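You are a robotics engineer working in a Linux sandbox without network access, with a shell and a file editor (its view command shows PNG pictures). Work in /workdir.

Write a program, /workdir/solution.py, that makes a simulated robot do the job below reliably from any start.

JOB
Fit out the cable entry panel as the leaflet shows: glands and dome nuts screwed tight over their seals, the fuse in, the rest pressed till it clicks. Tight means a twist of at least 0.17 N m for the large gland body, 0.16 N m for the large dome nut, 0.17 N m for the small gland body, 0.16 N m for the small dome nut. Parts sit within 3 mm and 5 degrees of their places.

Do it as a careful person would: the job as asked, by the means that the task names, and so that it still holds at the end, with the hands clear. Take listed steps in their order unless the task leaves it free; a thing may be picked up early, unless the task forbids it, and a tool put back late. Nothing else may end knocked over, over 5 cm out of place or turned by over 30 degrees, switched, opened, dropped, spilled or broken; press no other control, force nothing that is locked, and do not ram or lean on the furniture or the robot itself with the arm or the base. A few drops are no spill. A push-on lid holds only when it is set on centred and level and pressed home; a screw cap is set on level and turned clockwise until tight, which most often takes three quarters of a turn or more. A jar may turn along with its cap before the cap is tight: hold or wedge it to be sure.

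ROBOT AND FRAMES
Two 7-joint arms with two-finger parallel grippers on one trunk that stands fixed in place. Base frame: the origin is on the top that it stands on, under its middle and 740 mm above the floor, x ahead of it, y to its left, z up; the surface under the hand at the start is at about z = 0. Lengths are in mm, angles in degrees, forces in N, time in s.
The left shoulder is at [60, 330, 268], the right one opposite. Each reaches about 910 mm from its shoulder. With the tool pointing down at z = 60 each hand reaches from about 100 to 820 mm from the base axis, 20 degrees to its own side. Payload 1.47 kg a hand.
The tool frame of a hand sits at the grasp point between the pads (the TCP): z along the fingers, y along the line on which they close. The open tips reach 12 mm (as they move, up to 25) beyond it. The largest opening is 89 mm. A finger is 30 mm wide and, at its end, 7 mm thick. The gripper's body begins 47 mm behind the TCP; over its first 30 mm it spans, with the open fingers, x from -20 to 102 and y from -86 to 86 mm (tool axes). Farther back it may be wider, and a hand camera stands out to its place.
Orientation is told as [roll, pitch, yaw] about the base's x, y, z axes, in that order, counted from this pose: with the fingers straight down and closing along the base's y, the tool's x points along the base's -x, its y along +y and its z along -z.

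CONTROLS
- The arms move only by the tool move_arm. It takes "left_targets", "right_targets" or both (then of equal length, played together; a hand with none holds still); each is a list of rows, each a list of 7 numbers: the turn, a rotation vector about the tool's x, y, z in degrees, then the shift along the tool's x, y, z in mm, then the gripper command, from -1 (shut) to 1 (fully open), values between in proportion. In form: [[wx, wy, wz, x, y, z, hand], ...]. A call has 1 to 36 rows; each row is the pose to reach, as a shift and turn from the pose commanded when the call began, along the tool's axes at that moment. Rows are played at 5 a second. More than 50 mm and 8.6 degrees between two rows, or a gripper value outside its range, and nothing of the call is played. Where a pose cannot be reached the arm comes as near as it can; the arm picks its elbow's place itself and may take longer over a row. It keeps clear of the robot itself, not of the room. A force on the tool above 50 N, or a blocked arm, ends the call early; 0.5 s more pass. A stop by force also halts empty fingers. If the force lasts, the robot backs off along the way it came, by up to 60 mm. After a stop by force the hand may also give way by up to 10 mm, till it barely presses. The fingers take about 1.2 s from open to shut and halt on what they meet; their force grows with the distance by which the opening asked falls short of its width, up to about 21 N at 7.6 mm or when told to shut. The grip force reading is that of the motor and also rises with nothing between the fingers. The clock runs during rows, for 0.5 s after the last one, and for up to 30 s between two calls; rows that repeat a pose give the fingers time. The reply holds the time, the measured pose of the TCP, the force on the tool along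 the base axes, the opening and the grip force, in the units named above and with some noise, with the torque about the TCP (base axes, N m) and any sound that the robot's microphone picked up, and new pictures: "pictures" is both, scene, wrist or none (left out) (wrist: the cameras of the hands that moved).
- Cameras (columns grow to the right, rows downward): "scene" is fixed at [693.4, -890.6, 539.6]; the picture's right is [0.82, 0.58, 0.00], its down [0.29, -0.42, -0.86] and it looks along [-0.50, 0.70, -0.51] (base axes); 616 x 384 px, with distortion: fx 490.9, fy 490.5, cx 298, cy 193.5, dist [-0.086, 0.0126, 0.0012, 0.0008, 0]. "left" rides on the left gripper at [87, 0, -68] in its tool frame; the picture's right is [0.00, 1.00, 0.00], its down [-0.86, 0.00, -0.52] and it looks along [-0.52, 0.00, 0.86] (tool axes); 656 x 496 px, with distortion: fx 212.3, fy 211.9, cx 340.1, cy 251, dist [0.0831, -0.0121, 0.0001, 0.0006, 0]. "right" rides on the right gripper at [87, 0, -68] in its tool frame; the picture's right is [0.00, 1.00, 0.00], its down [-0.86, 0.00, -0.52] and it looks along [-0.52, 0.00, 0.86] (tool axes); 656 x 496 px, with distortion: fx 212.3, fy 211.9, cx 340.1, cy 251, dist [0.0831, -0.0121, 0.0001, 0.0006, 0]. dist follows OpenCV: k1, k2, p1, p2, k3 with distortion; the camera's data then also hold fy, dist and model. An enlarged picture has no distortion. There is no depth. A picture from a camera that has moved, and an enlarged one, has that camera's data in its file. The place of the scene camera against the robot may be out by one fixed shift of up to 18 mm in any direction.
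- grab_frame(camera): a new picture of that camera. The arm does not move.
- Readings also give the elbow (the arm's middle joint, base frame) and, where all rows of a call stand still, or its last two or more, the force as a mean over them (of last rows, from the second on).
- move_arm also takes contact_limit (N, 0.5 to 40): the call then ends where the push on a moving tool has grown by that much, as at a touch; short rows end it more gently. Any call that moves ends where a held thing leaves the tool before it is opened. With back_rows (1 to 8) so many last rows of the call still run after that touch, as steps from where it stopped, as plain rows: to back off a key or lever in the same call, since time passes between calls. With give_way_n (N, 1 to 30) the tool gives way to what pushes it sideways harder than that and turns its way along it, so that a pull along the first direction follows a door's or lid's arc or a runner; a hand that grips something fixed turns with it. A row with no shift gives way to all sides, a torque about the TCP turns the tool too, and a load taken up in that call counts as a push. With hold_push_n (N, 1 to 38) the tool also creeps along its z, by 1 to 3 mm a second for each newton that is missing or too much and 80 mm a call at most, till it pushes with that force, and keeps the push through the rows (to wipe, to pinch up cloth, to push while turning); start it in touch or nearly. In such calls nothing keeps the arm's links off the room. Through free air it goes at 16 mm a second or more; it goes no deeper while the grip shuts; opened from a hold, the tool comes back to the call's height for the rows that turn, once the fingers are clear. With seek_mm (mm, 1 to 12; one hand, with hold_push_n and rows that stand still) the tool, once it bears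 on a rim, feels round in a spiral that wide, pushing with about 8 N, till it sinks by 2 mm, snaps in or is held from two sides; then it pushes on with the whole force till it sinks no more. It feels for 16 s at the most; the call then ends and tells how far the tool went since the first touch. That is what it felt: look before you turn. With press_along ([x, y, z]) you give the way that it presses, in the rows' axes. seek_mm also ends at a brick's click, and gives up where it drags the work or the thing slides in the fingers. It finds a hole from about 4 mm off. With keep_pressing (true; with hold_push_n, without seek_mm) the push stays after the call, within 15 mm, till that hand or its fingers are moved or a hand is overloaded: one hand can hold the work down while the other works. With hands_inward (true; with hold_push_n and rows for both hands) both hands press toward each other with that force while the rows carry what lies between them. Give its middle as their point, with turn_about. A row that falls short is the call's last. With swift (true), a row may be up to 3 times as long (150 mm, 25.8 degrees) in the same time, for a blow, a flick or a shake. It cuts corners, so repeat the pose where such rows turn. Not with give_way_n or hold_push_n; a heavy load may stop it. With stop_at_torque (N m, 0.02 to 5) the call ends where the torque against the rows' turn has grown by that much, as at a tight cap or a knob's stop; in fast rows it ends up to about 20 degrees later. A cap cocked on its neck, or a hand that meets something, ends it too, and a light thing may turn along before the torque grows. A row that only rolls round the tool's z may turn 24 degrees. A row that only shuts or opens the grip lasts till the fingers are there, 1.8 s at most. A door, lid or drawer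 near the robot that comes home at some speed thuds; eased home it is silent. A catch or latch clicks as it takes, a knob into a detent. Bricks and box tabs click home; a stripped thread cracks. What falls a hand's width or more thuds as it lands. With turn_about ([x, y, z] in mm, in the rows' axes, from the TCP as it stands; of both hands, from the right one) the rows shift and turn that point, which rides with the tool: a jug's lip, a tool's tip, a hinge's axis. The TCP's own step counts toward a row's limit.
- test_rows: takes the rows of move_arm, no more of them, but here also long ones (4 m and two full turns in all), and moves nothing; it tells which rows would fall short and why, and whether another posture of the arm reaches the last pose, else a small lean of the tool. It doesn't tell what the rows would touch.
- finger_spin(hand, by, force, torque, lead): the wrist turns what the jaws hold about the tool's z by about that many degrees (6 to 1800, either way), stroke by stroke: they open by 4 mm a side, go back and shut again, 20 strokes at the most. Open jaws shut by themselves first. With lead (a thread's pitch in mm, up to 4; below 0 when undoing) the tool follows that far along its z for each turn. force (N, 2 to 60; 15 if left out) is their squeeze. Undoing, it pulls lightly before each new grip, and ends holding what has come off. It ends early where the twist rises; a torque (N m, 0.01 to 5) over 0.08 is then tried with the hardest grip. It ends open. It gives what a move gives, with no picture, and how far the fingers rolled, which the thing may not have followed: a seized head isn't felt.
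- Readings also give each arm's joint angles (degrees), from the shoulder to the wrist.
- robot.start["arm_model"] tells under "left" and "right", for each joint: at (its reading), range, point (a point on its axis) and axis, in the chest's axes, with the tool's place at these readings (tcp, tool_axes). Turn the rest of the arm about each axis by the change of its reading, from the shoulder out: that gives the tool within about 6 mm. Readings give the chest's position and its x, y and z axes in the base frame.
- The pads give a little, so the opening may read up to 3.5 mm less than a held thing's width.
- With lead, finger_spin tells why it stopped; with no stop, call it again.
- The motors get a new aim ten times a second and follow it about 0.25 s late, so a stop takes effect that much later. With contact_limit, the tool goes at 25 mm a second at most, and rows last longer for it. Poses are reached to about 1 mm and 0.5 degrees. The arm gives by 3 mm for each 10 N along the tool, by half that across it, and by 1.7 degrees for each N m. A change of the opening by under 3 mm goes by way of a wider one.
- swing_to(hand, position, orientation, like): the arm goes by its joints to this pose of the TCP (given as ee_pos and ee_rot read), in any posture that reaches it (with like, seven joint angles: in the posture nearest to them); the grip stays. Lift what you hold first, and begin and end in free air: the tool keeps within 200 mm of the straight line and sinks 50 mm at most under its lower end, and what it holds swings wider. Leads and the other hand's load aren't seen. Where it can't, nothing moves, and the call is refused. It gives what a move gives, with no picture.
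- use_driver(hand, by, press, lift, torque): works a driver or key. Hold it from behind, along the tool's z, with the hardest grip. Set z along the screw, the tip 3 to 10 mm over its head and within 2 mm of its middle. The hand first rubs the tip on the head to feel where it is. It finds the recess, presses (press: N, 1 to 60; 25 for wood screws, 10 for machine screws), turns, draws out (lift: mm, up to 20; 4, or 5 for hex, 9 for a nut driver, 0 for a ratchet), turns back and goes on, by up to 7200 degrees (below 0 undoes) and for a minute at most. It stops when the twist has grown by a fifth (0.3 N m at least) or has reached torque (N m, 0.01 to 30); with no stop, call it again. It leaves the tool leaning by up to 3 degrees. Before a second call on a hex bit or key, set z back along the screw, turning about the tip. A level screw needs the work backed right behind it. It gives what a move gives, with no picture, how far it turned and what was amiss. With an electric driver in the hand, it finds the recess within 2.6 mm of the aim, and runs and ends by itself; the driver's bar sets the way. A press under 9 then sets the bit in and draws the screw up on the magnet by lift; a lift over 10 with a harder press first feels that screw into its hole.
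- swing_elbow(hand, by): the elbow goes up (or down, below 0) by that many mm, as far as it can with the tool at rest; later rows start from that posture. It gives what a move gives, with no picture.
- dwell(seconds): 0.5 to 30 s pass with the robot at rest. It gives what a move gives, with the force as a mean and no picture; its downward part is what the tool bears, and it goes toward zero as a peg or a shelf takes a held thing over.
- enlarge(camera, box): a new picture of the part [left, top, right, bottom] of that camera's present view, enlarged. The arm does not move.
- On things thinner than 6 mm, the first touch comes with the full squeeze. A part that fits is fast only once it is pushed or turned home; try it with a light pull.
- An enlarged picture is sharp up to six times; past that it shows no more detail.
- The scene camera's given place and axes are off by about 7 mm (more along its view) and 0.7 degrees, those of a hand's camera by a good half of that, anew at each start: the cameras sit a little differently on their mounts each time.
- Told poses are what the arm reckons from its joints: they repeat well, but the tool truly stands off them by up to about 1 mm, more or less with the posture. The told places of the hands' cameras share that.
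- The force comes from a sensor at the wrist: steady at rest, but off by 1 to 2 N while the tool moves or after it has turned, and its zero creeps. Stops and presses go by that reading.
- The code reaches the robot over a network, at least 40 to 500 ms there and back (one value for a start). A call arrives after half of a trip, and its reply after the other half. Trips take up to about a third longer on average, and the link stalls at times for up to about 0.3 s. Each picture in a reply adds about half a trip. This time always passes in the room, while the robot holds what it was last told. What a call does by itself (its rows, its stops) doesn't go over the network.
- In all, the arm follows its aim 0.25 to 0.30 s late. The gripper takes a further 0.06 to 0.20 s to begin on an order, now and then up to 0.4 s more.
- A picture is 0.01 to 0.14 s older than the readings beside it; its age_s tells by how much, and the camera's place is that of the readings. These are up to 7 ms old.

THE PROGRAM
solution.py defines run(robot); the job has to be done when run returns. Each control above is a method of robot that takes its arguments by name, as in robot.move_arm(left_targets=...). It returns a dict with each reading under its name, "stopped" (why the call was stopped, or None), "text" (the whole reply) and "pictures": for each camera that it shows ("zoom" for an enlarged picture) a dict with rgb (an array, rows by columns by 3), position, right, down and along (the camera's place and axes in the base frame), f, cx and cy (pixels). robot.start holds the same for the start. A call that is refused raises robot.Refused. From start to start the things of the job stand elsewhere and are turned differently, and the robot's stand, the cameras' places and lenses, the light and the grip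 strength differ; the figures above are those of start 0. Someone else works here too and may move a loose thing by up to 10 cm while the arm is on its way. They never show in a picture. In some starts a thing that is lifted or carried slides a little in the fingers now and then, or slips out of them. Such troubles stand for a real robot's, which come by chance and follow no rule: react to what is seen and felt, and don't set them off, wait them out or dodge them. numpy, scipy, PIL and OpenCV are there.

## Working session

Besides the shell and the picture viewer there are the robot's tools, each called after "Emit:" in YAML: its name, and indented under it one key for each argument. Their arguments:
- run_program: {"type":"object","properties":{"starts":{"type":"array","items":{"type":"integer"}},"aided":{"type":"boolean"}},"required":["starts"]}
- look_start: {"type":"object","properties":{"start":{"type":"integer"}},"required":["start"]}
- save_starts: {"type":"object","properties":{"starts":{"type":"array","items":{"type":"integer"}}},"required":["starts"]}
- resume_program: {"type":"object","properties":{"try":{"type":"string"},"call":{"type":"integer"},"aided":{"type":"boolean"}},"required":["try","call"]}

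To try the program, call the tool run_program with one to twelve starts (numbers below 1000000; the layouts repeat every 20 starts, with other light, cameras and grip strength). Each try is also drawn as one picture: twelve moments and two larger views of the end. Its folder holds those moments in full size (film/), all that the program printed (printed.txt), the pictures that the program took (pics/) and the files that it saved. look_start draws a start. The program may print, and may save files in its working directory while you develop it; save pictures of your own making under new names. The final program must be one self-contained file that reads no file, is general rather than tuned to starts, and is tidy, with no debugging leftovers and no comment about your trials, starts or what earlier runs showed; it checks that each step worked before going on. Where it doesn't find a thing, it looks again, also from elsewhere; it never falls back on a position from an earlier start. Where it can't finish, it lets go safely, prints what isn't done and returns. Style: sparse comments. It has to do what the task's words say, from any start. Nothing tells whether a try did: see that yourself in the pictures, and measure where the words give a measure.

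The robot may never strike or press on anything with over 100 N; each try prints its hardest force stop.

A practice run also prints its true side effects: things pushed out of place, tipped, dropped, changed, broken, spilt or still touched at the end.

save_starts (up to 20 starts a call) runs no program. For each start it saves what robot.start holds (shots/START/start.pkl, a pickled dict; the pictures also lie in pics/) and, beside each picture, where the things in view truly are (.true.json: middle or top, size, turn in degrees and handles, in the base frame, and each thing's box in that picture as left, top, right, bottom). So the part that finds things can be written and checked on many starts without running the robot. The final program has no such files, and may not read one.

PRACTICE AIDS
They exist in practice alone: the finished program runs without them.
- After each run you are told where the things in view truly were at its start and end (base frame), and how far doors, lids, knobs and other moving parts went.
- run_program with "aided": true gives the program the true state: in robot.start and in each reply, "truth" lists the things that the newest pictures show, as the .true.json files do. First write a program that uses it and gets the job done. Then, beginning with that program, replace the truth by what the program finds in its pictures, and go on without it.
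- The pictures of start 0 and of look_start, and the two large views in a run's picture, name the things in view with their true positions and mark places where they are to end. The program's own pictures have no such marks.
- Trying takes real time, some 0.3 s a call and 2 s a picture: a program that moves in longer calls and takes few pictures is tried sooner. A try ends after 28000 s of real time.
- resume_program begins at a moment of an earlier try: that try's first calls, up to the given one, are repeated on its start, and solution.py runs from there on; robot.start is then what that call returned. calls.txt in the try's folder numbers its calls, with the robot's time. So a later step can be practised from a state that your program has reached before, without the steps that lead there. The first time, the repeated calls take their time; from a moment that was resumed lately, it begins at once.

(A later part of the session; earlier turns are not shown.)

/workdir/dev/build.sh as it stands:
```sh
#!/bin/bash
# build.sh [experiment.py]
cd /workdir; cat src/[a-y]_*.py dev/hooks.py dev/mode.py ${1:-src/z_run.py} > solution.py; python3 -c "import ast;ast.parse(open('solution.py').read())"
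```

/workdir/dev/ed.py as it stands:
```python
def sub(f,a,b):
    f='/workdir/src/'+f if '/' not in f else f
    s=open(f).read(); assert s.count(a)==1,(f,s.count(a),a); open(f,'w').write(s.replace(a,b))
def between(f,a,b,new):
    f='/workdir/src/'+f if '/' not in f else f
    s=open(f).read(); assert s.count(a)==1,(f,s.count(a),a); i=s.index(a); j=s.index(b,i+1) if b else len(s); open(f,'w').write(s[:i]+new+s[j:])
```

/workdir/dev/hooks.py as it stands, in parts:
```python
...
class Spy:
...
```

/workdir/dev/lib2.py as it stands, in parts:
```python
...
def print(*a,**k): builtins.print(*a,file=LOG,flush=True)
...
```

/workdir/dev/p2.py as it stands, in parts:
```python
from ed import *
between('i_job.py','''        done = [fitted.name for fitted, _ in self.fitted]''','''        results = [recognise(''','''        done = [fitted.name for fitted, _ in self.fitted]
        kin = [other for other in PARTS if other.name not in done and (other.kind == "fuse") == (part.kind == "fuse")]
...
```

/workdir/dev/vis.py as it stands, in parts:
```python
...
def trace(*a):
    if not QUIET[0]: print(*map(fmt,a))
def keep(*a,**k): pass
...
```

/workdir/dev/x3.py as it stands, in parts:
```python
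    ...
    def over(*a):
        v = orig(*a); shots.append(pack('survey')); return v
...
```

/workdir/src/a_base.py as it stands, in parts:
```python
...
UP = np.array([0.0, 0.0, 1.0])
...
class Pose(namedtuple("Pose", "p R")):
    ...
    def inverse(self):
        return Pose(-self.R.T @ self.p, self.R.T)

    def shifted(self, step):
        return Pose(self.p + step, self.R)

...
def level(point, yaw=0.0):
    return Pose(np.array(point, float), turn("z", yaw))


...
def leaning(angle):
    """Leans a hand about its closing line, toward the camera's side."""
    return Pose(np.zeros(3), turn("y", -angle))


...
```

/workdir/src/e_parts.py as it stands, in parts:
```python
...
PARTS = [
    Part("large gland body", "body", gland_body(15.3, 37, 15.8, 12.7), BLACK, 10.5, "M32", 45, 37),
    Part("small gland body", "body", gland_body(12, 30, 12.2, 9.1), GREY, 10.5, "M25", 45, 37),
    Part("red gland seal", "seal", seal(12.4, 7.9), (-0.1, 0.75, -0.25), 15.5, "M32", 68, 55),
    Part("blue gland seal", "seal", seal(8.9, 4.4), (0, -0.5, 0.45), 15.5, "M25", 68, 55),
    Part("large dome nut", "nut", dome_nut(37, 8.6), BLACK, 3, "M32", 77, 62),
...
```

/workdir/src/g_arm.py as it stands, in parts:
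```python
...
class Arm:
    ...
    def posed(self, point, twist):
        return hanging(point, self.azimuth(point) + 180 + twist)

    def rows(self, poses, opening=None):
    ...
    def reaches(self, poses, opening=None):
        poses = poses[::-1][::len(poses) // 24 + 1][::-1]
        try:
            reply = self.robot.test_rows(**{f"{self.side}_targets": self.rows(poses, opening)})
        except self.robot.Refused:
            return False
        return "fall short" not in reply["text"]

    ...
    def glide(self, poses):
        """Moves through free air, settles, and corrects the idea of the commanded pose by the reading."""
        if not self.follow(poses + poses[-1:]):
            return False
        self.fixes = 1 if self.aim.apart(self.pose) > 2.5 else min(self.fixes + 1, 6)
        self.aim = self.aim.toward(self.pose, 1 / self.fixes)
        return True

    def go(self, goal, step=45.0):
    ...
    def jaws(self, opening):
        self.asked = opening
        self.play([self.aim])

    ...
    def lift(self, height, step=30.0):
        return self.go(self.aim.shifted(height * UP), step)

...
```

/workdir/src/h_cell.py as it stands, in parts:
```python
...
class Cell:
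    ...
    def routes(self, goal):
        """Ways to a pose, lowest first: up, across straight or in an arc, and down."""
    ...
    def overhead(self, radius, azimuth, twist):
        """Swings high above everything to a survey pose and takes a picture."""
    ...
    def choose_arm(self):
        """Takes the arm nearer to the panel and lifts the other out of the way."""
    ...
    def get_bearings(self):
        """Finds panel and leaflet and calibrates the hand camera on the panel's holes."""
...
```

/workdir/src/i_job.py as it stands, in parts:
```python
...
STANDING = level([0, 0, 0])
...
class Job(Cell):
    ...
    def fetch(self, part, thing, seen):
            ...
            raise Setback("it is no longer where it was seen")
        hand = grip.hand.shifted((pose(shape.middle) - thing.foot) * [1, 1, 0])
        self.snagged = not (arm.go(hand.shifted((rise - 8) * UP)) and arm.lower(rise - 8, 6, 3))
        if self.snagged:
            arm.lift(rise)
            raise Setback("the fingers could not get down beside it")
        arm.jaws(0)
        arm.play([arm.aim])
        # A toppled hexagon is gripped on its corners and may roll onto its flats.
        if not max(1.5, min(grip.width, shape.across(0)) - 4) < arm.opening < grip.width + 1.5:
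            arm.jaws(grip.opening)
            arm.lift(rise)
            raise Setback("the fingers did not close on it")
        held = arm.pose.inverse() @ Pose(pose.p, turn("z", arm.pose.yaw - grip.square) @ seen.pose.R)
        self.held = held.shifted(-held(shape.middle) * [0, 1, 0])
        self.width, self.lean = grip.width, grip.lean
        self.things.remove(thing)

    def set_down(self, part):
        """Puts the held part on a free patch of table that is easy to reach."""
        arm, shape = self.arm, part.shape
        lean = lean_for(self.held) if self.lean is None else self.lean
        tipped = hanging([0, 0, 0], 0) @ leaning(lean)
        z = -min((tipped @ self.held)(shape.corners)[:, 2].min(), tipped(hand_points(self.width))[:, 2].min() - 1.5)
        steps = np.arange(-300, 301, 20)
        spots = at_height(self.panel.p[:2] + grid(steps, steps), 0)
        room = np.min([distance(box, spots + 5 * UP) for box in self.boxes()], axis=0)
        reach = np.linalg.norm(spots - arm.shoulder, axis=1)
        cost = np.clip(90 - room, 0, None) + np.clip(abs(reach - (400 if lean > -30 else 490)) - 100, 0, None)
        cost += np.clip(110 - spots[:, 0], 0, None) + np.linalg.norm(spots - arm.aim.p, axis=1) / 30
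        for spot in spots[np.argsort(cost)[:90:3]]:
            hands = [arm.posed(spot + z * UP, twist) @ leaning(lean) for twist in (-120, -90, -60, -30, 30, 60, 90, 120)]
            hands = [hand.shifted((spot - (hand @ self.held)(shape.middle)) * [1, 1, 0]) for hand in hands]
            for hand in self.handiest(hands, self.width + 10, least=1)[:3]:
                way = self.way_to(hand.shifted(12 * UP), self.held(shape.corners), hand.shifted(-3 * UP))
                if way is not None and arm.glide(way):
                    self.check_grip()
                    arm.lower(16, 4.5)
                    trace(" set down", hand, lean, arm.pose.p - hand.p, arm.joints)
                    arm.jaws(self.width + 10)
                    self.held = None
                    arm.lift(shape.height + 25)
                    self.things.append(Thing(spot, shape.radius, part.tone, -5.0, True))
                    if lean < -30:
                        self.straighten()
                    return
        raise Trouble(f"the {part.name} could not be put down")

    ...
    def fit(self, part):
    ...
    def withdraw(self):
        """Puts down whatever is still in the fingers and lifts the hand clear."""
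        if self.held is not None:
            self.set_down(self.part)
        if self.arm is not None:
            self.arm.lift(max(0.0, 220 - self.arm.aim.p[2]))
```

```bash
cd /workdir/dev; python3 - <<'E'
from ed import *
sub('i_job.py','''        # A toppled hexagon is gripped on its corners and may roll onto its flats.
        if not max(1.5, min(grip.width, shape.across(0)) - 4) < arm.opening < grip.width + 1.5:
''','''        # A toppled part may be gripped on its corners and roll onto its flats.
        least = grip.width if seen.rest is STANDING else min(grip.width, shape.across(0), shape.height)
        if not max(1.5, least - 4) < arm.opening < grip.width + 1.5:
''')
E
cat > x6.py <<'E'

def run(robot):
    job = Job(robot); job.choose_arm(); arm = job.arm; arm.jaws(0)
    az = -arm.sign * 20
    for t0 in (-100, 0, 100):
        job.overhead(400, -20, t0); arm.go(arm.aim.shifted(-120 * UP) @ leaning(10))
        for lean in (-66, -75):
            for r in (400, 470, 540, 610, 680, 750):
                row = ''
                for tw in range(-150, 151, 30):
                    goal = arm.posed(arm.shoulder + level([0, 0, 38], az)([r, 0, 0]), tw) @ leaning(lean)
                    up, across, down = next(job.routes(goal))
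                    row += 'X' if arm.reaches(up + across + down + [goal.shifted(-15 * UP)]) else '.'
                print(t0, lean, r, row)
E
./build.sh dev/x6.py
```

```text
(no output)
```

Emit:
run_program:
  starts: [0]

```text
start 0: the program ran to its end; ended at 218 s after 414 calls; force stops 0; side effects: none; picture: runs/026_start0/film.png
truly, at the start (base frame, mm): blue gland seal middle [214.0, 52.0, 11.0], turned -67.0 degrees; fuse middle [586.0, -307.0, 20.0], turned -41.0 degrees; large gland body middle [21.0, -151.0, 16.0], turned -25.0 degrees; large dome nut middle [297.0, -62.0, 11.0], turned -34.0 degrees; small gland body middle [89.0, -64.0, 16.0], turned -59.0 degrees; small dome nut middle [55.0, 68.0, 11.0], turned -55.0 degrees; mains inlet middle [483.0, -241.0, 14.0], turned -34.0 degrees; green indicator middle [616.0, -333.0, 22.0], turned -41.0 degrees; white grommet middle [386.0, -410.0, 9.0], turned -35.0 degrees; fuse holder middle [555.0, -281.0, 20.0], turned -41.0 degrees; fuse cap middle [499.0, -386.0, 7.0], turned -79.0 degrees; leaflet middle [488.0, 20.0, 133.0], turned -42.0 degrees; parts block middle [586.0, -307.0, 8.0], turned -41.0 degrees
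truly, at the end (base frame, mm): blue gland seal middle [214.0, 52.0, 11.0], turned -67.0 degrees; fuse middle [586.0, -307.0, 20.0], turned -41.0 degrees; large gland body middle [21.0, -151.0, 16.0], turned -25.0 degrees; large dome nut middle [297.0, -62.0, 11.0], turned -34.0 degrees; small gland body middle [89.0, -64.0, 16.0], turned -59.0 degrees; small dome nut middle [55.0, 68.0, 11.0], turned -55.0 degrees; mains inlet middle [483.0, -241.0, 14.0], turned -34.0 degrees; green indicator middle [616.0, -333.0, 22.0], turned -41.0 degrees; white grommet middle [386.0, -410.0, 9.0], turned -35.0 degrees; fuse holder middle [555.0, -281.0, 20.0], turned -41.0 degrees; fuse cap middle [499.0, -386.0, 7.0], turned -79.0 degrees; leaflet middle [488.0, 20.0, 133.0], turned -42.0 degrees; parts block middle [586.0, -307.0, 8.0], turned -41.0 degrees
-100 -66 400 XXXXX.XXXXX
-100 -66 470 XXXXXXXXXXX
-100 -66 540 .XXXXXXXXX.
-100 -66 610 ..XXXXXXX..
-100 -66 680 ...XXXXX...
-100 -66 750 ...XXXXX...
-100 -75 400 XXXXX.XXXXX
-100 -75 470 .XXXXXXXXX.
-100 -75 540 ..XXXXXXX..
-100 -75 610 ..XXXXXXX..
-100 -75 680 ...XXXXX...
-100 -75 750 ...XXXXX...
0 -66 400 XXXXXXXXXXX
0 -66 470 XXXXXXXXXXX
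0 -66 540 .XXXXXXXXX.
0 -66 610 ..XXXXXXX..
0 -66 680 ...XXXXX...
0 -66 750 ...XXXXX...
0 -75 400 XXXXX.XXXXX
0 -75 470 .XXXXXXXXX.
0 -75 540 ..XXXXXXX..
0 -75 610 ..XXXXXXX..
0 -75 680 ...XXXXX...
0 -75 750 ...XXXXX...
100 -66 400 XXXXXXXXXXX
100 -66 470 XXXXXXXXXXX
100 -66 540 .XXXXXXXXX.
100 -66 610 ..XXXXXXX..
100 -66 680 ...XXXXX...
100 -66 750 ...XXXXX...
100 -75 400 XXXXXXXXXXX
100 -75 470 .XXXXXXXXX.
100 -75 540 ..XXXXXXX..
100 -75 610 ..XXXXXXX..
100 -75 680 ...XXXXX...
100 -75 750 ...XXXXX...
```

```bash
cd /workdir/dev; python3 - <<'E'
from ed import *
sub('i_job.py','self.width + 10, least=1)[:3]:','self.width + 10, least=1)[:6:2]:')
E
cat > x5.py <<'E'

def run(robot):
    robot = Spy(robot); job = Job(robot); job.choose_arm(); job.get_bearings(); keep('setup', job); arm = job.arm
    rng = np.random.default_rng(int(abs(arm.mount[0]) * 1e5))
    todo = {PARTS[k].name for k in rng.permutation(12)[:4]}
    carry, survey = job.carry, job.survey
    def bad_carry(part, poses):
        if part.name not in todo: return carry(part, poses)
        todo.discard(part.name); glide, rows = arm.glide, arm.rows
        def bad_rows(poses, opening=None):
            r = rows(poses, opening); arm.rows = rows
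            for row in r[min(rng.integers(3, 10), len(r) - 3):]: row[6] = float(min(1, (job.width + 25) / 44.4 - 1))
            return r
        def bad_glide(way):
            arm.glide = glide; arm.rows = bad_rows; ok = glide(way); arm.jaws(0); trace('FORCED', part.name); return ok
        arm.glide = bad_glide
        return carry(part, poses)
    def seen_survey(poses):
        n = DEV['n']; S = []; over = job.overhead
        def overhead(*a):
            v = over(*a); S.append(dict(picture=DEV['last'], hand=tuple(v.hand), opening=arm.opening)); return v
        job.overhead = overhead; survey(poses); job.overhead = over
        t = DEV['truth'][job.part.name]; trace('NOW', job.part.name, t['centre'], t['tilt'], job.panel.inverse()(t['centre']).round(), 'seen' if DEV.get('seen', {}).get(job.part.name, 0) > n else 'unseen')
        pickle.dump(dict(t=DEV['t'], views=S, truth=dict(DEV['truth']), name=job.part.name, fitted=[(p.name, tuple(q)) for p, q in job.fitted]), open('surveys.pkl', 'ab'))
    job.carry, job.survey = bad_carry, seen_survey
    pickle.dump([dict(rgb=v.rgb.astype(np.uint8), told=tuple(v.told), hand=tuple(v.hand)) for v in job.first_views], open('first.pkl', 'wb'))
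    failed = set()
    for part in PARTS:
        if part.hole in failed: continue
        t0 = DEV['t']; forced = part.name in todo
        try: job.fit(part); trace('RESULT ok', part.name, forced, round(DEV['t'] - t0))
        except (Trouble, Setback, robot.Refused) as e:
            trace('RESULT FAIL', part.name, forced, e); failed.add(part.hole); print('FAIL', part.name, e)
            if job.held is not None: arm.jaws(60); job.held = None
            arm.lift(60)
    job.withdraw(); print(job.doubts)
E
./build.sh dev/x5.py
```

```text
(no output)
```

Emit:
run_program:
  starts: [180,181,182,183,184,185,186,187,188,189,190,191]
  aided: true

```text
start 180: the program ran to its end; ended at 1036 s after 721 calls; force stops 0; side effects: none; picture: runs/027_start180/film.png
truly, at the start (base frame, mm): red gland seal middle [167.0, -44.0, 11.0], turned -24.0 degrees; blue gland seal middle [214.0, 52.0, 11.0], turned -67.0 degrees; fuse middle [586.0, -307.0, 20.0], turned -41.0 degrees; large gland body middle [21.0, -151.0, 16.0], turned -25.0 degrees; large dome nut middle [297.0, -62.0, 11.0], turned -34.0 degrees; small gland body middle [89.0, -64.0, 16.0], turned -59.0 degrees; small dome nut middle [55.0, 68.0, 11.0], turned -55.0 degrees; mains inlet middle [483.0, -241.0, 14.0], turned -34.0 degrees; green indicator middle [616.0, -333.0, 22.0], turned -41.0 degrees; white grommet middle [386.0, -410.0, 9.0], turned -35.0 degrees; fuse holder middle [555.0, -281.0, 20.0], turned -41.0 degrees; fuse cap middle [499.0, -386.0, 7.0], turned -79.0 degrees; leaflet middle [488.0, 20.0, 133.0], turned -42.0 degrees; parts block middle [586.0, -307.0, 8.0], turned -41.0 degrees
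truly, at the end (base frame, mm): blue gland seal middle [281.0, -188.0, 66.0], turned -108.0 degrees; fuse middle [303.0, -246.0, 50.0], turned -23.0 degrees; large gland body middle [234.0, -141.0, 53.0], turned -133.0 degrees; large dome nut middle [234.0, -141.0, 72.0], turned 52.0 degrees; small gland body middle [281.0, -188.0, 53.0], turned -57.0 degrees; small dome nut middle [281.0, -188.0, 72.0], turned -154.0 degrees; mains inlet middle [376.0, -249.0, 43.0], turned -45.0 degrees; green indicator middle [338.0, -211.0, 43.0], turned -18.0 degrees; white grommet middle [339.0, -286.0, 47.0], turned 35.0 degrees; fuse holder middle [303.0, -246.0, 41.0], turned -21.0 degrees; fuse cap middle [303.0, -246.0, 64.0], turned -35.0 degrees; leaflet middle [491.0, 23.0, 133.0], turned -43.0 degrees; parts block middle [585.0, -307.0, 8.0], turned -40.0 degrees
large gland body: it is no longer where it was seen; trying again
large dome nut: it slipped out of the fingers; trying again
mains inlet: it slipped out of the fingers; trying again
fuse holder: it slipped out of the fingers; trying again
fuse cap: it slipped out of the fingers; trying again
fuse cap: the fingers did not close on it; trying again
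fuse cap: the fingers did not close on it; trying again
[]

start 181: the program ran to its end; ended at 1131 s after 771 calls; force stops 0; side effects: none; picture: runs/027_start181/film.png
truly, at the start (base frame, mm): red gland seal middle [474.0, 366.0, 11.0], turned -161.0 degrees; blue gland seal middle [515.0, 409.0, 11.0], turned -131.0 degrees; fuse middle [239.0, -48.0, 20.0], turned -126.0 degrees; large gland body middle [389.0, 447.0, 16.0], turned -116.0 degrees; large dome nut middle [440.0, 196.0, 11.0], turned -76.0 degrees; small gland body middle [433.0, 508.0, 16.0], turned -105.0 degrees; small dome nut middle [447.0, 304.0, 11.0], turned -108.0 degrees; mains inlet middle [51.0, 79.0, 14.0], turned -128.0 degrees; green indicator middle [216.0, -81.0, 22.0], turned -126.0 degrees; white grommet middle [118.0, -87.0, 9.0], turned -117.0 degrees; fuse holder middle [263.0, -16.0, 20.0], turned -126.0 degrees; leaflet middle [553.0, -17.0, 133.0], turned -130.0 degrees; parts block middle [239.0, -48.0, 8.0], turned -126.0 degrees
truly, at the end (base frame, mm): red gland seal middle [354.0, 261.0, 66.0], turned -173.0 degrees; fuse middle [249.0, 193.0, 50.0], turned -51.0 degrees; large gland body middle [354.0, 261.0, 53.0], turned 77.0 degrees; large dome nut middle [354.0, 261.0, 72.0], turned 110.0 degrees; small gland body middle [307.0, 214.0, 53.0], turned 125.0 degrees; small dome nut middle [307.0, 214.0, 72.0], turned -151.0 degrees; mains inlet middle [246.0, 119.0, 43.0], turned -135.0 degrees; white grommet middle [209.0, 156.0, 47.0], turned -32.0 degrees; fuse holder middle [249.0, 192.0, 41.0], turned -102.0 degrees; fuse cap middle [249.0, 192.0, 63.0], turned -70.0 degrees; parts block middle [239.0, -48.0, 8.0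], turned -126.0 degrees; leaflet middle [553.0, -17.0, 133.0], turned -130.0 degrees
small dome nut: it slipped out of the fingers; trying again
green indicator: it slipped out of the fingers; trying again
FAIL green indicator the green indicator was not found
mains inlet: it slipped out of the fingers; trying again
fuse: it slipped out of the fingers; trying again
[]

start 182: the program ran to its end; ended at 1171 s after 870 calls; force stops 0; side effects: none; picture: runs/027_start182/film.png
truly, at the start (base frame, mm): red gland seal middle [156.0, 31.0, 11.0], turned -75.0 degrees; blue gland seal middle [112.0, 103.0, 11.0], turned -58.0 degrees; fuse middle [507.0, -163.0, 20.0], turned -62.0 degrees; large gland body middle [140.0, -93.0, 16.0], turned -73.0 degrees; large dome nut middle [320.0, 87.0, 11.0], turned 7.0 degrees; small gland body middle [79.0, -54.0, 16.0], turned -43.0 degrees; small dome nut middle [84.0, 47.0, 11.0], turned -1.0 degrees; mains inlet middle [477.0, -320.0, 14.0], turned -10.0 degrees; green indicator middle [526.0, -198.0, 22.0], turned -62.0 degrees; white grommet middle [404.0, -364.0, 9.0], turned -63.0 degrees; fuse holder middle [488.0, -127.0, 20.0], turned -62.0 degrees; fuse cap middle [468.0, -402.0, 7.0], turned -80.0 degrees; parts block middle [507.0, -163.0, 8.0], turned -62.0 degrees; leaflet middle [521.0, 99.0, 133.0], turned -47.0 degrees
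truly, at the end (base frame, mm): red gland seal middle [270.0, -105.0, 66.0], turned -103.0 degrees; blue gland seal middle [317.0, -153.0, 66.0], turned -134.0 degrees; fuse middle [338.0, -211.0, 50.0], turned -71.0 degrees; large gland body middle [269.0, -105.0, 53.0], turned 107.0 degrees; large dome nut middle [269.0, -105.0, 72.0], turned -7.0 degrees; small gland body middle [317.0, -153.0, 53.0], turned 5.0 degrees; small dome nut middle [317.0, -153.0, 72.0], turned -89.0 degrees; mains inlet middle [412.0, -214.0, 43.0], turned -45.0 degrees; green indicator middle [451.0, -188.0, 11.0], turned -97.0 degrees; white grommet middle [375.0, -250.0, 47.0], turned 42.0 degrees; fuse holder middle [338.0, -211.0, 41.0], turned -68.0 degrees; fuse cap middle [338.0, -211.0, 63.0], turned -20.0 degrees; parts block middle [506.0, -163.0, 8.0], turned -61.0 degrees; leaflet middle [521.0, 99.0, 133.0], turned -47.0 degrees
blue gland seal: it slipped out of the fingers; trying again
large dome nut: it slipped out of the fingers; trying again
green indicator: it slipped out of the fingers; trying again
FAIL green indicator the green indicator is out of reach
fuse cap: it slipped out of the fingers; trying again
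fuse cap: the fingers did not close on it; trying again
fuse cap: the fingers did not close on it; trying again
fuse cap: it is no longer where it was seen; trying again
fuse cap: the fingers did not close on it; trying again
fuse cap: the fingers did not close on it; trying again
fuse cap: the fingers did not close on it; trying again
fuse cap: it is no longer where it was seen; trying again
fuse cap: it is no longer where it was seen; trying again
[]

start 183: the program ran to its end; ended at 930 s after 676 calls; force stops 0; side effects: none; picture: runs/027_start183/film.png
truly, at the start (base frame, mm): red gland seal middle [159.0, 1.0, 11.0], turned -26.0 degrees; blue gland seal middle [184.0, 57.0, 11.0], turned -58.0 degrees; fuse middle [579.0, -336.0, 20.0], turned -33.0 degrees; large gland body middle [95.0, -70.0, 16.0], turned -24.0 degrees; large dome nut middle [231.0, -9.0, 11.0], turned -48.0 degrees; small gland body middle [29.0, -124.0, 16.0], turned -14.0 degrees; small dome nut middle [274.0, 93.0, 11.0], turned 12.0 degrees; mains inlet middle [340.0, -431.0, 14.0], turned -44.0 degrees; green indicator middle [613.0, -358.0, 22.0], turned -33.0 degrees; white grommet middle [530.0, -380.0, 9.0], turned -60.0 degrees; fuse holder middle [546.0, -314.0, 20.0], turned -33.0 degrees; fuse cap middle [435.0, -356.0, 7.0], turned -23.0 degrees; leaflet middle [505.0, -44.0, 133.0], turned -42.0 degrees; parts block middle [579.0, -336.0, 8.0], turned -33.0 degrees
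truly, at the end (base frame, mm): red gland seal middle [234.0, -141.0, 66.0], turned -92.0 degrees; blue gland seal middle [282.0, -188.0, 66.0], turned -100.0 degrees; fuse middle [302.0, -246.0, 50.0], turned 3.0 degrees; large gland body middle [234.0, -141.0, 53.0], turned -12.0 degrees; large dome nut middle [234.0, -141.0, 72.0], turned -129.0 degrees; small gland body middle [281.0, -188.0, 53.0], turned -177.0 degrees; small dome nut middle [281.0, -188.0, 72.0], turned -152.0 degrees; mains inlet middle [376.0, -249.0, 43.0], turned -45.0 degrees; green indicator middle [338.0, -211.0, 43.0], turned -5.0 degrees; white grommet middle [339.0, -286.0, 47.0], turned -96.0 degrees; fuse holder middle [303.0, -246.0, 41.0], turned -13.0 degrees; fuse cap middle [303.0, -246.0, 64.0], turned -4.0 degrees; leaflet middle [505.0, -44.0, 133.0], turned -42.0 degrees; parts block middle [578.0, -336.0, 8.0], turned -33.0 degrees
small gland body: it slipped out of the fingers; trying again
red gland seal: it slipped out of the fingers; trying again
green indicator: it slipped out of the fingers; trying again
fuse: it slipped out of the fingers; trying again
[]

start 184: the program ran to its end; ended at 1132 s after 754 calls; force stops 1, the hardest at 50 N; side effects: none; picture: runs/027_start184/film.png
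truly, at the start (base frame, mm): red gland seal middle [124.0, -61.0, 11.0], turned -48.0 degrees; blue gland seal middle [79.0, 60.0, 11.0], turned -17.0 degrees; fuse middle [475.0, -161.0, 20.0], turned -42.0 degrees; large gland body middle [276.0, 0.0, 16.0], turned 1.0 degrees; large dome nut middle [235.0, 121.0, 11.0], turned -15.0 degrees; small gland body middle [116.0, 23.0, 16.0], turned -18.0 degrees; small dome nut middle [277.0, 192.0, 11.0], turned -26.0 degrees; mains inlet middle [461.0, -306.0, 14.0], turned 15.0 degrees; green indicator middle [504.0, -188.0, 22.0], turned -42.0 degrees; white grommet middle [469.0, -379.0, 9.0], turned -48.0 degrees; fuse holder middle [445.0, -135.0, 20.0], turned -42.0 degrees; fuse cap middle [397.0, -303.0, 7.0], turned -51.0 degrees; leaflet middle [591.0, 34.0, 133.0], turned -33.0 degrees; parts block middle [475.0, -161.0, 8.0], turned -42.0 degrees
truly, at the end (base frame, mm): blue gland seal middle [281.0, -117.0, 66.0], turned -64.0 degrees; fuse middle [302.0, -176.0, 50.0], turned 98.0 degrees; large gland body middle [234.0, -70.0, 53.0], turned -64.0 degrees; large dome nut middle [234.0, -70.0, 72.0], turned -57.0 degrees; small gland body middle [281.0, -117.0, 53.0], turned 14.0 degrees; small dome nut middle [281.0, -117.0, 72.0], turned 156.0 degrees; mains inlet middle [376.0, -178.0, 43.0], turned -45.0 degrees; green indicator middle [338.0, -140.0, 43.0], turned -25.0 degrees; white grommet middle [339.0, -215.0, 47.0], turned 24.0 degrees; fuse holder middle [303.0, -175.0, 41.0], turned -46.0 degrees; fuse cap middle [303.0, -175.0, 64.0], turned -18.0 degrees; parts block middle [474.0, -162.0, 8.0], turned -42.0 degrees; leaflet middle [591.0, 34.0, 133.0], turned -33.0 degrees
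red gland seal: it slipped out of the fingers; trying again
green indicator: it slipped out of the fingers; trying again
fuse holder: it slipped out of the fingers; trying again
white grommet: it slipped out of the fingers; trying again
fuse: it is no longer where it was seen; trying again
fuse: it slipped out of the fingers; trying again
[]

start 185: the program ran to its end; ended at 1307 s after 812 calls; force stops 0; side effects: none; picture: runs/027_start185/film.png
truly, at the start (base frame, mm): red gland seal middle [459.0, 378.0, 11.0], turned -120.0 degrees; blue gland seal middle [567.0, 365.0, 11.0], turned -111.0 degrees; fuse middle [187.0, -96.0, 20.0], turned -162.0 degrees; large gland body middle [375.0, 466.0, 16.0], turned -118.0 degrees; large dome nut middle [436.0, 223.0, 11.0], turned -95.0 degrees; small gland body middle [447.0, 515.0, 16.0], turned -104.0 degrees; small dome nut middle [596.0, 292.0, 11.0], turned -128.0 degrees; mains inlet middle [150.0, 170.0, 14.0], turned -129.0 degrees; green indicator middle [149.0, -108.0, 22.0], turned -162.0 degrees; white grommet middle [110.0, -6.0, 9.0], turned -118.0 degrees; fuse holder middle [225.0, -83.0, 20.0], turned -162.0 degrees; leaflet middle [548.0, 17.0, 133.0], turned -144.0 degrees; parts block middle [187.0, -96.0, 8.0], turned -162.0 degrees
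truly, at the end (base frame, mm): red gland seal middle [354.0, 261.0, 66.0], turned 91.0 degrees; fuse middle [249.0, 193.0, 50.0], turned -123.0 degrees; large gland body middle [354.0, 261.0, 53.0], turned 77.0 degrees; large dome nut middle [354.0, 261.0, 72.0], turned -127.0 degrees; small gland body middle [307.0, 214.0, 53.0], turned 65.0 degrees; small dome nut middle [307.0, 214.0, 72.0], turned 27.0 degrees; mains inlet middle [246.0, 119.0, 43.0], turned -135.0 degrees; green indicator middle [284.0, 157.0, 43.0], turned -118.0 degrees; white grommet middle [209.0, 156.0, 47.0], turned -122.0 degrees; fuse holder middle [249.0, 192.0, 41.0], turned -164.0 degrees; fuse cap middle [249.0, 192.0, 63.0], turned -124.0 degrees; parts block middle [187.0, -95.0, 8.0], turned -162.0 degrees; leaflet middle [548.0, 17.0, 133.0], turned -144.0 degrees
red gland seal: it slipped out of the fingers; trying again
red gland seal: the fingers could not get down beside it; trying again
red gland seal: the fingers could not get down beside it; trying again
red gland seal: the fingers could not get down beside it; trying again
red gland seal: the fingers could not get down beside it; trying again
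blue gland seal: it slipped out of the fingers; trying again
green indicator: it slipped out of the fingers; trying again
fuse holder: it slipped out of the fingers; trying again
[]

start 186: the program ran to its end; ended at 1297 s after 754 calls; force stops 0; side effects: none; picture: runs/027_start186/film.png
truly, at the start (base frame, mm): red gland seal middle [175.0, 38.0, 11.0], turned -77.0 degrees; blue gland seal middle [54.0, -48.0, 11.0], turned -14.0 degrees; fuse middle [601.0, -195.0, 20.0], turned -74.0 degrees; large gland body middle [53.0, -131.0, 16.0], turned -31.0 degrees; large dome nut middle [249.0, -17.0, 11.0], turned 5.0 degrees; small gland body middle [121.0, -57.0, 16.0], turned -37.0 degrees; small dome nut middle [120.0, 106.0, 11.0], turned -2.0 degrees; mains inlet middle [446.0, -345.0, 14.0], turned -42.0 degrees; green indicator middle [612.0, -234.0, 22.0], turned -74.0 degrees; white grommet middle [530.0, -364.0, 9.0], turned -28.0 degrees; fuse holder middle [590.0, -157.0, 20.0], turned -74.0 degrees; fuse cap middle [455.0, -239.0, 7.0], turned -18.0 degrees; parts block middle [601.0, -195.0, 8.0], turned -74.0 degrees; leaflet middle [421.0, 74.0, 133.0], turned -32.0 degrees
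truly, at the end (base frame, mm): red gland seal middle [234.0, -141.0, 66.0], turned -83.0 degrees; fuse middle [392.0, -203.0, 3.0], turned -98.0 degrees; large gland body middle [234.0, -141.0, 53.0], turned 167.0 degrees; large dome nut middle [234.0, -141.0, 72.0], turned 171.0 degrees; small gland body middle [281.0, -188.0, 53.0], turned -117.0 degrees; small dome nut middle [281.0, -188.0, 72.0], turned 145.0 degrees; mains inlet middle [376.0, -249.0, 43.0], turned -45.0 degrees; green indicator middle [338.0, -211.0, 43.0], turned -67.0 degrees; white grommet middle [339.0, -286.0, 47.0], turned -94.0 degrees; fuse holder middle [303.0, -246.0, 41.0], turned -71.0 degrees; fuse cap middle [455.0, -239.0, 7.0], turned -18.0 degrees; parts block middle [598.0, -196.0, 8.0], turned -74.0 degrees; leaflet middle [421.0, 74.0, 133.0], turned -32.0 degrees
large gland body: the fingers could not get down beside it; trying again
small gland body: it slipped out of the fingers; trying again
red gland seal: it slipped out of the fingers; trying again
blue gland seal: the fingers could not get down beside it; trying again
blue gland seal: it slipped out of the fingers; trying again
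fuse: it slipped out of the fingers; trying again
FAIL fuse the fuse is out of reach
[]

start 187: the program ran to its end; ended at 826 s after 622 calls; force stops 0; side effects: none; picture: runs/027_start187/film.png
truly, at the start (base frame, mm): red gland seal middle [459.0, 310.0, 11.0], turned -99.0 degrees; blue gland seal middle [506.0, 261.0, 11.0], turned -170.0 degrees; large gland body middle [319.0, 388.0, 16.0], turned -100.0 degrees; large dome nut middle [484.0, 165.0, 11.0], turned -133.0 degrees; small gland body middle [475.0, 506.0, 16.0], turned -93.0 degrees; small dome nut middle [547.0, 201.0, 11.0], turned -74.0 degrees; mains inlet middle [144.0, 47.0, 14.0], turned -99.0 degrees; green indicator middle [214.0, -92.0, 22.0], turned -115.0 degrees; white grommet middle [138.0, -37.0, 9.0], turned -143.0 degrees; fuse holder middle [249.0, -20.0, 20.0], turned -115.0 degrees; fuse cap middle [209.0, 14.0, 7.0], turned -133.0 degrees; leaflet middle [562.0, 5.0, 133.0], turned -136.0 degrees; parts block middle [231.0, -56.0, 8.0], turned -115.0 degrees
truly, at the end (base frame, mm): red gland seal middle [354.0, 261.0, 66.0], turned -113.0 degrees; large gland body middle [354.0, 261.0, 53.0], turned -163.0 degrees; large dome nut middle [354.0, 261.0, 72.0], turned -130.0 degrees; small gland body middle [307.0, 214.0, 53.0], turned 65.0 degrees; small dome nut middle [307.0, 214.0, 72.0], turned 86.0 degrees; mains inlet middle [246.0, 119.0, 43.0], turned -135.0 degrees; green indicator middle [284.0, 157.0, 43.0], turned -78.0 degrees; white grommet middle [209.0, 156.0, 47.0], turned -133.0 degrees; fuse holder middle [249.0, 192.0, 41.0], turned -79.0 degrees; fuse cap middle [249.0, 192.0, 63.0], turned -18.0 degrees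; parts block middle [231.0, -54.0, 8.0], turned -114.0 degrees; leaflet middle [562.0, 5.0, 133.0], turned -136.0 degrees
large gland body: it slipped out of the fingers; trying again
large dome nut: it slipped out of the fingers; trying again
fuse holder: it slipped out of the fingers; trying again
fuse cap: it slipped out of the fingers; trying again
[]

start 188: the program ran to its end; ended at 1267 s after 802 calls; force stops 9, the hardest at 55 N; side effects: none; picture: runs/027_start188/film.png
truly, at the start (base frame, mm): red gland seal middle [94.0, -12.0, 11.0], turned -25.0 degrees; blue gland seal middle [190.0, 127.0, 11.0], turned -23.0 degrees; fuse middle [465.0, -203.0, 20.0], turned -61.0 degrees; large gland body middle [301.0, -59.0, 16.0], turned -12.0 degrees; large dome nut middle [336.0, 14.0, 11.0], turned 0.0 degrees; small gland body middle [66.0, -186.0, 16.0], turned -38.0 degrees; small dome nut middle [275.0, 48.0, 11.0], turned -29.0 degrees; mains inlet middle [347.0, -415.0, 14.0], turned -31.0 degrees; green indicator middle [485.0, -238.0, 22.0], turned -61.0 degrees; white grommet middle [527.0, -279.0, 9.0], turned -65.0 degrees; fuse holder middle [446.0, -168.0, 20.0], turned -61.0 degrees; fuse cap middle [444.0, -331.0, 7.0], turned -40.0 degrees; leaflet middle [537.0, 31.0, 133.0], turned -49.0 degrees; parts block middle [465.0, -203.0, 8.0], turned -61.0 degrees
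truly, at the end (base frame, mm): red gland seal middle [234.0, -141.0, 66.0], turned -67.0 degrees; blue gland seal middle [282.0, -188.0, 66.0], turned -65.0 degrees; fuse middle [302.0, -246.0, 50.0], turned -58.0 degrees; large gland body middle [234.0, -141.0, 53.0], turned -118.0 degrees; large dome nut middle [234.0, -141.0, 72.0], turned 54.0 degrees; small gland body middle [281.0, -188.0, 53.0], turned -177.0 degrees; small dome nut middle [281.0, -188.0, 72.0], turned 143.0 degrees; mains inlet middle [376.0, -249.0, 43.0], turned -45.0 degrees; green indicator middle [338.0, -211.0, 43.0], turned -52.0 degrees; white grommet middle [339.0, -286.0, 47.0], turned -119.0 degrees; fuse holder middle [303.0, -246.0, 41.0], turned 24.0 degrees; fuse cap middle [302.0, -246.0, 64.0], turned 78.0 degrees; parts block middle [464.0, -204.0, 8.0], turned -61.0 degrees; leaflet middle [537.0, 31.0, 133.0], turned -49.0 degrees
large gland body: it does not go into its place; trying again
fuse holder: it slipped out of the fingers; trying again
white grommet: it slipped out of the fingers; trying again
fuse cap: it slipped out of the fingers; trying again
[]

start 189: the program ran to its end; ended at 1031 s after 667 calls; force stops 0; side effects: none; picture: runs/027_start189/film.png
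truly, at the start (base frame, mm): red gland seal middle [213.0, 16.0, 11.0], turned -67.0 degrees; blue gland seal middle [291.0, 57.0, 11.0], turned -41.0 degrees; fuse middle [508.0, -186.0, 20.0], turned -39.0 degrees; large gland body middle [130.0, -87.0, 16.0], turned -20.0 degrees; large dome nut middle [125.0, 22.0, 11.0], turned -28.0 degrees; small gland body middle [28.0, -87.0, 16.0], turned -61.0 degrees; small dome nut middle [209.0, 108.0, 11.0], turned 6.0 degrees; mains inlet middle [474.0, -370.0, 14.0], turned -9.0 degrees; green indicator middle [539.0, -211.0, 22.0], turned -39.0 degrees; white grommet middle [559.0, -352.0, 9.0], turned -35.0 degrees; fuse holder middle [477.0, -161.0, 20.0], turned -39.0 degrees; fuse cap middle [520.0, -113.0, 7.0], turned -22.0 degrees; leaflet middle [560.0, 77.0, 133.0], turned -36.0 degrees; parts block middle [508.0, -186.0, 8.0], turned -39.0 degrees
truly, at the end (base frame, mm): red gland seal middle [269.0, -105.0, 66.0], turned -80.0 degrees; blue gland seal middle [317.0, -153.0, 66.0], turned -65.0 degrees; fuse middle [338.0, -211.0, 50.0], turned -28.0 degrees; large gland body middle [269.0, -105.0, 53.0], turned -13.0 degrees; large dome nut middle [269.0, -105.0, 72.0], turned -68.0 degrees; small gland body middle [317.0, -153.0, 53.0], turned 4.0 degrees; small dome nut middle [317.0, -153.0, 72.0], turned -95.0 degrees; mains inlet middle [411.0, -214.0, 43.0], turned -45.0 degrees; green indicator middle [373.0, -175.0, 43.0], turned -28.0 degrees; white grommet middle [375.0, -250.0, 47.0], turned 54.0 degrees; fuse holder middle [338.0, -211.0, 41.0], turned -31.0 degrees; fuse cap middle [338.0, -211.0, 64.0], turned -29.0 degrees; parts block middle [506.0, -186.0, 8.0], turned -39.0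 degrees; leaflet middle [560.0, 77.0, 133.0], turned -36.0 degrees
large gland body: it slipped out of the fingers; trying again
small gland body: it slipped out of the fingers; trying again
small dome nut: it slipped out of the fingers; trying again
mains inlet: it slipped out of the fingers; trying again
[]

start 190: the program ran to its end; ended at 1086 s after 1054 calls; force stops 1, the hardest at 54 N; side effects: none; picture: runs/027_start190/film.png
truly, at the start (base frame, mm): red gland seal middle [442.0, 122.0, 11.0], turned -152.0 degrees; blue gland seal middle [474.0, 359.0, 11.0], turned -150.0 degrees; fuse middle [268.0, -44.0, 20.0], turned -156.0 degrees; large gland body middle [293.0, 322.0, 16.0], turned -117.0 degrees; large dome nut middle [473.0, 199.0, 11.0], turned -79.0 degrees; small gland body middle [461.0, 302.0, 16.0], turned -128.0 degrees; small dome nut middle [575.0, 349.0, 11.0], turned -87.0 degrees; mains inlet middle [141.0, 28.0, 14.0], turned -74.0 degrees; green indicator middle [231.0, -60.0, 22.0], turned -156.0 degrees; white grommet middle [182.0, -159.0, 9.0], turned -104.0 degrees; fuse holder middle [304.0, -28.0, 20.0], turned -156.0 degrees; fuse cap middle [170.0, -80.0, 7.0], turned -158.0 degrees; leaflet middle [561.0, -20.0, 133.0], turned -126.0 degrees; parts block middle [268.0, -44.0, 8.0], turned -156.0 degrees
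truly, at the end (base frame, mm): blue gland seal middle [474.0, 359.0, 11.0], turned -150.0 degrees; large gland body middle [354.0, 190.0, 53.0], turned 80.0 degrees; large dome nut middle [354.0, 190.0, 72.0], turned -138.0 degrees; small gland body middle [307.0, 141.0, 57.0], turned -123.0 degrees; small dome nut middle [575.0, 349.0, 11.0], turned -87.0 degrees; mains inlet middle [246.0, 48.0, 43.0], turned -135.0 degrees; green indicator middle [284.0, 86.0, 43.0], turned -143.0 degrees; white grommet middle [209.0, 85.0, 47.0], turned -95.0 degrees; fuse holder middle [249.0, 122.0, 41.0], turned -144.0 degrees; fuse cap middle [249.0, 122.0, 63.0], turned -114.0 degrees; parts block middle [267.0, -43.0, 8.0], turned -155.0 degrees; leaflet middle [561.0, -20.0, 133.0], turned -126.0 degrees
small gland body: it slipped out of the fingers; trying again
FAIL small gland body the small gland body was not found
The arm could not be straightened: it found no way there; nothing moved
The arm could not be straightened: it found no way there; nothing moved
red gland seal: it is no longer where it was seen; trying again
mains inlet: the fingers could not get down beside it; trying again
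white grommet: it slipped out of the fingers; trying again
fuse cap: it slipped out of the fingers; trying again
The arm could not be straightened: it found no way there; nothing moved
[]

start 191: the program ran to its end; ended at 1175 s after 775 calls; force stops 0; side effects: none; picture: runs/027_start191/film.png
truly, at the start (base frame, mm): red gland seal middle [304.0, 6.0, 11.0], turned -25.0 degrees; blue gland seal middle [124.0, 3.0, 11.0], turned -14.0 degrees; fuse middle [596.0, -211.0, 20.0], turned -23.0 degrees; large gland body middle [120.0, -171.0, 16.0], turned -29.0 degrees; large dome nut middle [357.0, 118.0, 11.0], turned -58.0 degrees; small gland body middle [87.0, -71.0, 16.0], turned -24.0 degrees; small dome nut middle [174.0, 166.0, 11.0], turned -4.0 degrees; mains inlet middle [467.0, -172.0, 14.0], turned 19.0 degrees; green indicator middle [633.0, -226.0, 22.0], turned -23.0 degrees; white grommet middle [471.0, -397.0, 9.0], turned -15.0 degrees; fuse holder middle [559.0, -195.0, 20.0], turned -23.0 degrees; fuse cap middle [531.0, -247.0, 7.0], turned -40.0 degrees; leaflet middle [631.0, 10.0, 133.0], turned -51.0 degrees; parts block middle [596.0, -211.0, 8.0], turned -23.0 degrees
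truly, at the end (base frame, mm): red gland seal middle [270.0, -106.0, 66.0], turned 120.0 degrees; blue gland seal middle [317.0, -153.0, 66.0], turned -55.0 degrees; fuse middle [338.0, -211.0, 50.0], turned -82.0 degrees; large gland body middle [269.0, -105.0, 53.0], turned -133.0 degrees; large dome nut middle [269.0, -105.0, 72.0], turned -8.0 degrees; small gland body middle [317.0, -153.0, 53.0], turned 5.0 degrees; small dome nut middle [317.0, -153.0, 72.0], turned 146.0 degrees; mains inlet middle [411.0, -214.0, 43.0], turned -45.0 degrees; green indicator middle [373.0, -175.0, 43.0], turned 148.0 degrees; white grommet middle [375.0, -250.0, 47.0], turned 89.0 degrees; fuse holder middle [338.0, -211.0, 41.0], turned -14.0 degrees; fuse cap middle [338.0, -211.0, 63.0], turned -8.0 degrees; parts block middle [594.0, -211.0, 8.0], turned -22.0 degrees; leaflet middle [631.0, 10.0, 133.0], turned -51.0 degrees
red gland seal: it slipped out of the fingers; trying again
green indicator: it slipped out of the fingers; trying again
fuse: it slipped out of the fingers; trying again
fuse: it is no longer where it was seen; trying again
fuse: it is no longer where it was seen; trying again
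fuse: it is no longer where it was seen; trying again
fuse cap: it slipped out of the fingers; trying again
[]
```

```bash
cd /workdir; for s in $(seq 180 191); do echo "== $s"; grep -E "FORCED|NOW|RESULT (FAIL|ok .* True)" runs/027_start$s/log.txt | awk '/FORCED/{f=1;next} /NOW/{if(f){printf "%s ",$0};f=0;next} {print " -> ",$3,$NF}' | cut -c1-140; done
```

```text
== 180
400 NOW large dome nut [311.0,-66.0,11.0] 180 [-83.0,111.0,-34.0] seen  ->  ok 209
714 NOW mains inlet [443.0,-194.0,14.0] 0 [101.0,114.0,-31.0] seen  ->  ok 71
786 NOW fuse holder [337.0,-252.0,61.0] 0 [67.0,-2.0,16.0] seen  ->  ok 64
900 NOW fuse cap [366.0,-289.0,52.0] 0 [114.0,-7.0,7.0] seen  ->  ok 169
== 181
430 NOW small dome nut [474.0,212.0,15.0] 90 [-135.0,124.0,-30.0] seen  ->  ok 200
601 NOW green indicator [222.0,129.0,10.0] 81 [102.0,4.0,-35.0] seen  ->  FAIL found
800 NOW mains inlet [245.0,172.0,59.0] 180 [55.0,-10.0,14.0] seen  ->  ok 152
1001 NOW fuse [318.0,-37.0,3.0] 90 [152.0,189.0,-42.0] seen  ->  ok 125
== 182
278 NOW blue gland seal [74.0,-38.0,11.0] 0 [-270.0,-87.0,-34.0] seen  ->  ok 70
356 NOW large dome nut [312.0,52.0,11.0] 0 [-166.0,145.0,-34.0] seen  ->  ok 144
583 NOW green indicator [451.0,-188.0,11.0] 81 [102.0,74.0,-34.0] seen  ->  FAIL reach
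747 NOW fuse cap [368.0,-255.0,62.0] 0 [91.0,-32.0,17.0] seen  ->  ok 455
== 183
222 NOW small gland body [79.0,-111.0,16.0] 0 [-215.0,-85.0,-29.0] seen  ->  ok 189
350 NOW red gland seal [282.0,-17.0,12.0] 90 [-139.0,125.0,-33.0] seen  ->  ok 95
652 NOW green indicator [414.0,-250.0,63.0] 0 [120.0,54.0,18.0] seen  ->  ok 61
782 NOW fuse [321.0,-264.0,48.0] 90 [64.0,-21.0,3.0] seen  ->  ok 155
== 184
306 NOW red gland seal [102.0,-187.0,11.0] 180 [-95.0,-173.0,-34.0] seen  ->  ok 116
652 NOW green indicator [398.0,-159.0,63.0] 0 [94.0,56.0,18.0] seen  ->  ok 75
752 NOW fuse holder [332.0,-168.0,61.0] 0 [54.0,3.0,16.0] seen  ->  ok 71
924 NOW fuse [328.0,-156.0,48.0] 90 [43.0,9.0,3.0] seen  ->  ok 247
== 185
299 NOW red gland seal [547.0,367.0,12.0] 90 [-295.0,67.0,-33.0] seen  ->  ok 304
603 NOW blue gland seal [479.0,245.0,9.0] 90 [-161.0,105.0,-36.0] seen  ->  ok 109
912 NOW green indicator [246.0,82.0,63.0] 0 [119.0,55.0,18.0] seen  ->  ok 83
1076 NOW fuse holder [255.0,41.0,9.0] 80 [142.0,90.0,-36.0] seen  ->  ok 139
== 186
351 NOW small gland body [131.0,-14.0,15.0] 104 [-247.0,21.0,-30.0] seen  ->  ok 289
567 NOW red gland seal [137.0,80.0,12.0] 90 [-310.0,91.0,-33.0] seen  ->  ok 151
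788 NOW blue gland seal [246.0,-358.0,9.0] 90 [77.0,-142.0,-36.0] seen  ->  ok 183
1248 NOW fuse [392.0,-203.0,3.0] 90 [71.0,71.0,-42.0] seen  ->  FAIL reach
== 187
75 NOW large gland body [339.0,303.0,61.0] 0 [-104.0,-36.0,16.0] seen  ->  ok 126
336 NOW large dome nut [440.0,196.0,11.0] 0 [-99.0,111.0,-34.0] seen  ->  ok 126
596 NOW fuse holder [251.0,171.0,61.0] 0 [52.0,-5.0,16.0] seen  ->  ok 81
732 NOW fuse cap [262.0,161.0,53.0] 88 [51.0,10.0,8.0] seen  ->  ok 121
== 188
 ->  ok 220
297 NOW small gland body [66.0,-186.0,16.0] 0 [-172.0,-147.0,-29.0] seen 931 NOW fuse holder [249.0,-349.0,16.0] 180 [73.0,-133.0,-29.0] see
1081 NOW white grommet [496.0,-280.0,9.0] 0 [199.0,91.0,-36.0] seen  ->  ok 83
1195 NOW fuse cap [478.0,-294.0,8.0] 90 [196.0,68.0,-37.0] seen  ->  ok 108
== 189
88 NOW large gland body [149.0,-89.0,16.0] 0 [-182.0,-69.0,-29.0] seen  ->  ok 151
356 NOW small gland body [62.0,-96.0,16.0] 0 [-238.0,-136.0,-29.0] seen  ->  ok 279
652 NOW small dome nut [311.0,-33.0,11.0] 180 [-107.0,85.0,-34.0] seen  ->  ok 206
883 NOW mains inlet [297.0,-376.0,14.0] 0 [126.0,-168.0,-31.0] seen  ->  ok 79
== 190
181 NOW small gland body [307.0,141.0,57.0] 19 [-16.0,5.0,12.0] seen  ->  FAIL found
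894 NOW white grommet [186.0,-98.0,9.0] 0 [238.0,88.0,-36.0] seen  ->  ok 63
981 NOW fuse cap [225.0,28.0,53.0] 90 [122.0,27.0,8.0] seen  ->  ok 132
== 191
330 NOW red gland seal [321.0,-120.0,57.0] 90 [-38.0,30.0,12.0] seen  ->  ok 119
682 NOW green indicator [632.0,-397.0,11.0] 81 [378.0,54.0,-34.0] seen  ->  ok 107
863 NOW fuse [359.0,-182.0,48.0] 90 [32.0,13.0,3.0] seen  ->  ok 264
1128 NOW fuse cap [490.0,-263.0,7.0] 0 [182.0,48.0,-38.0] seen  ->  ok 79
```

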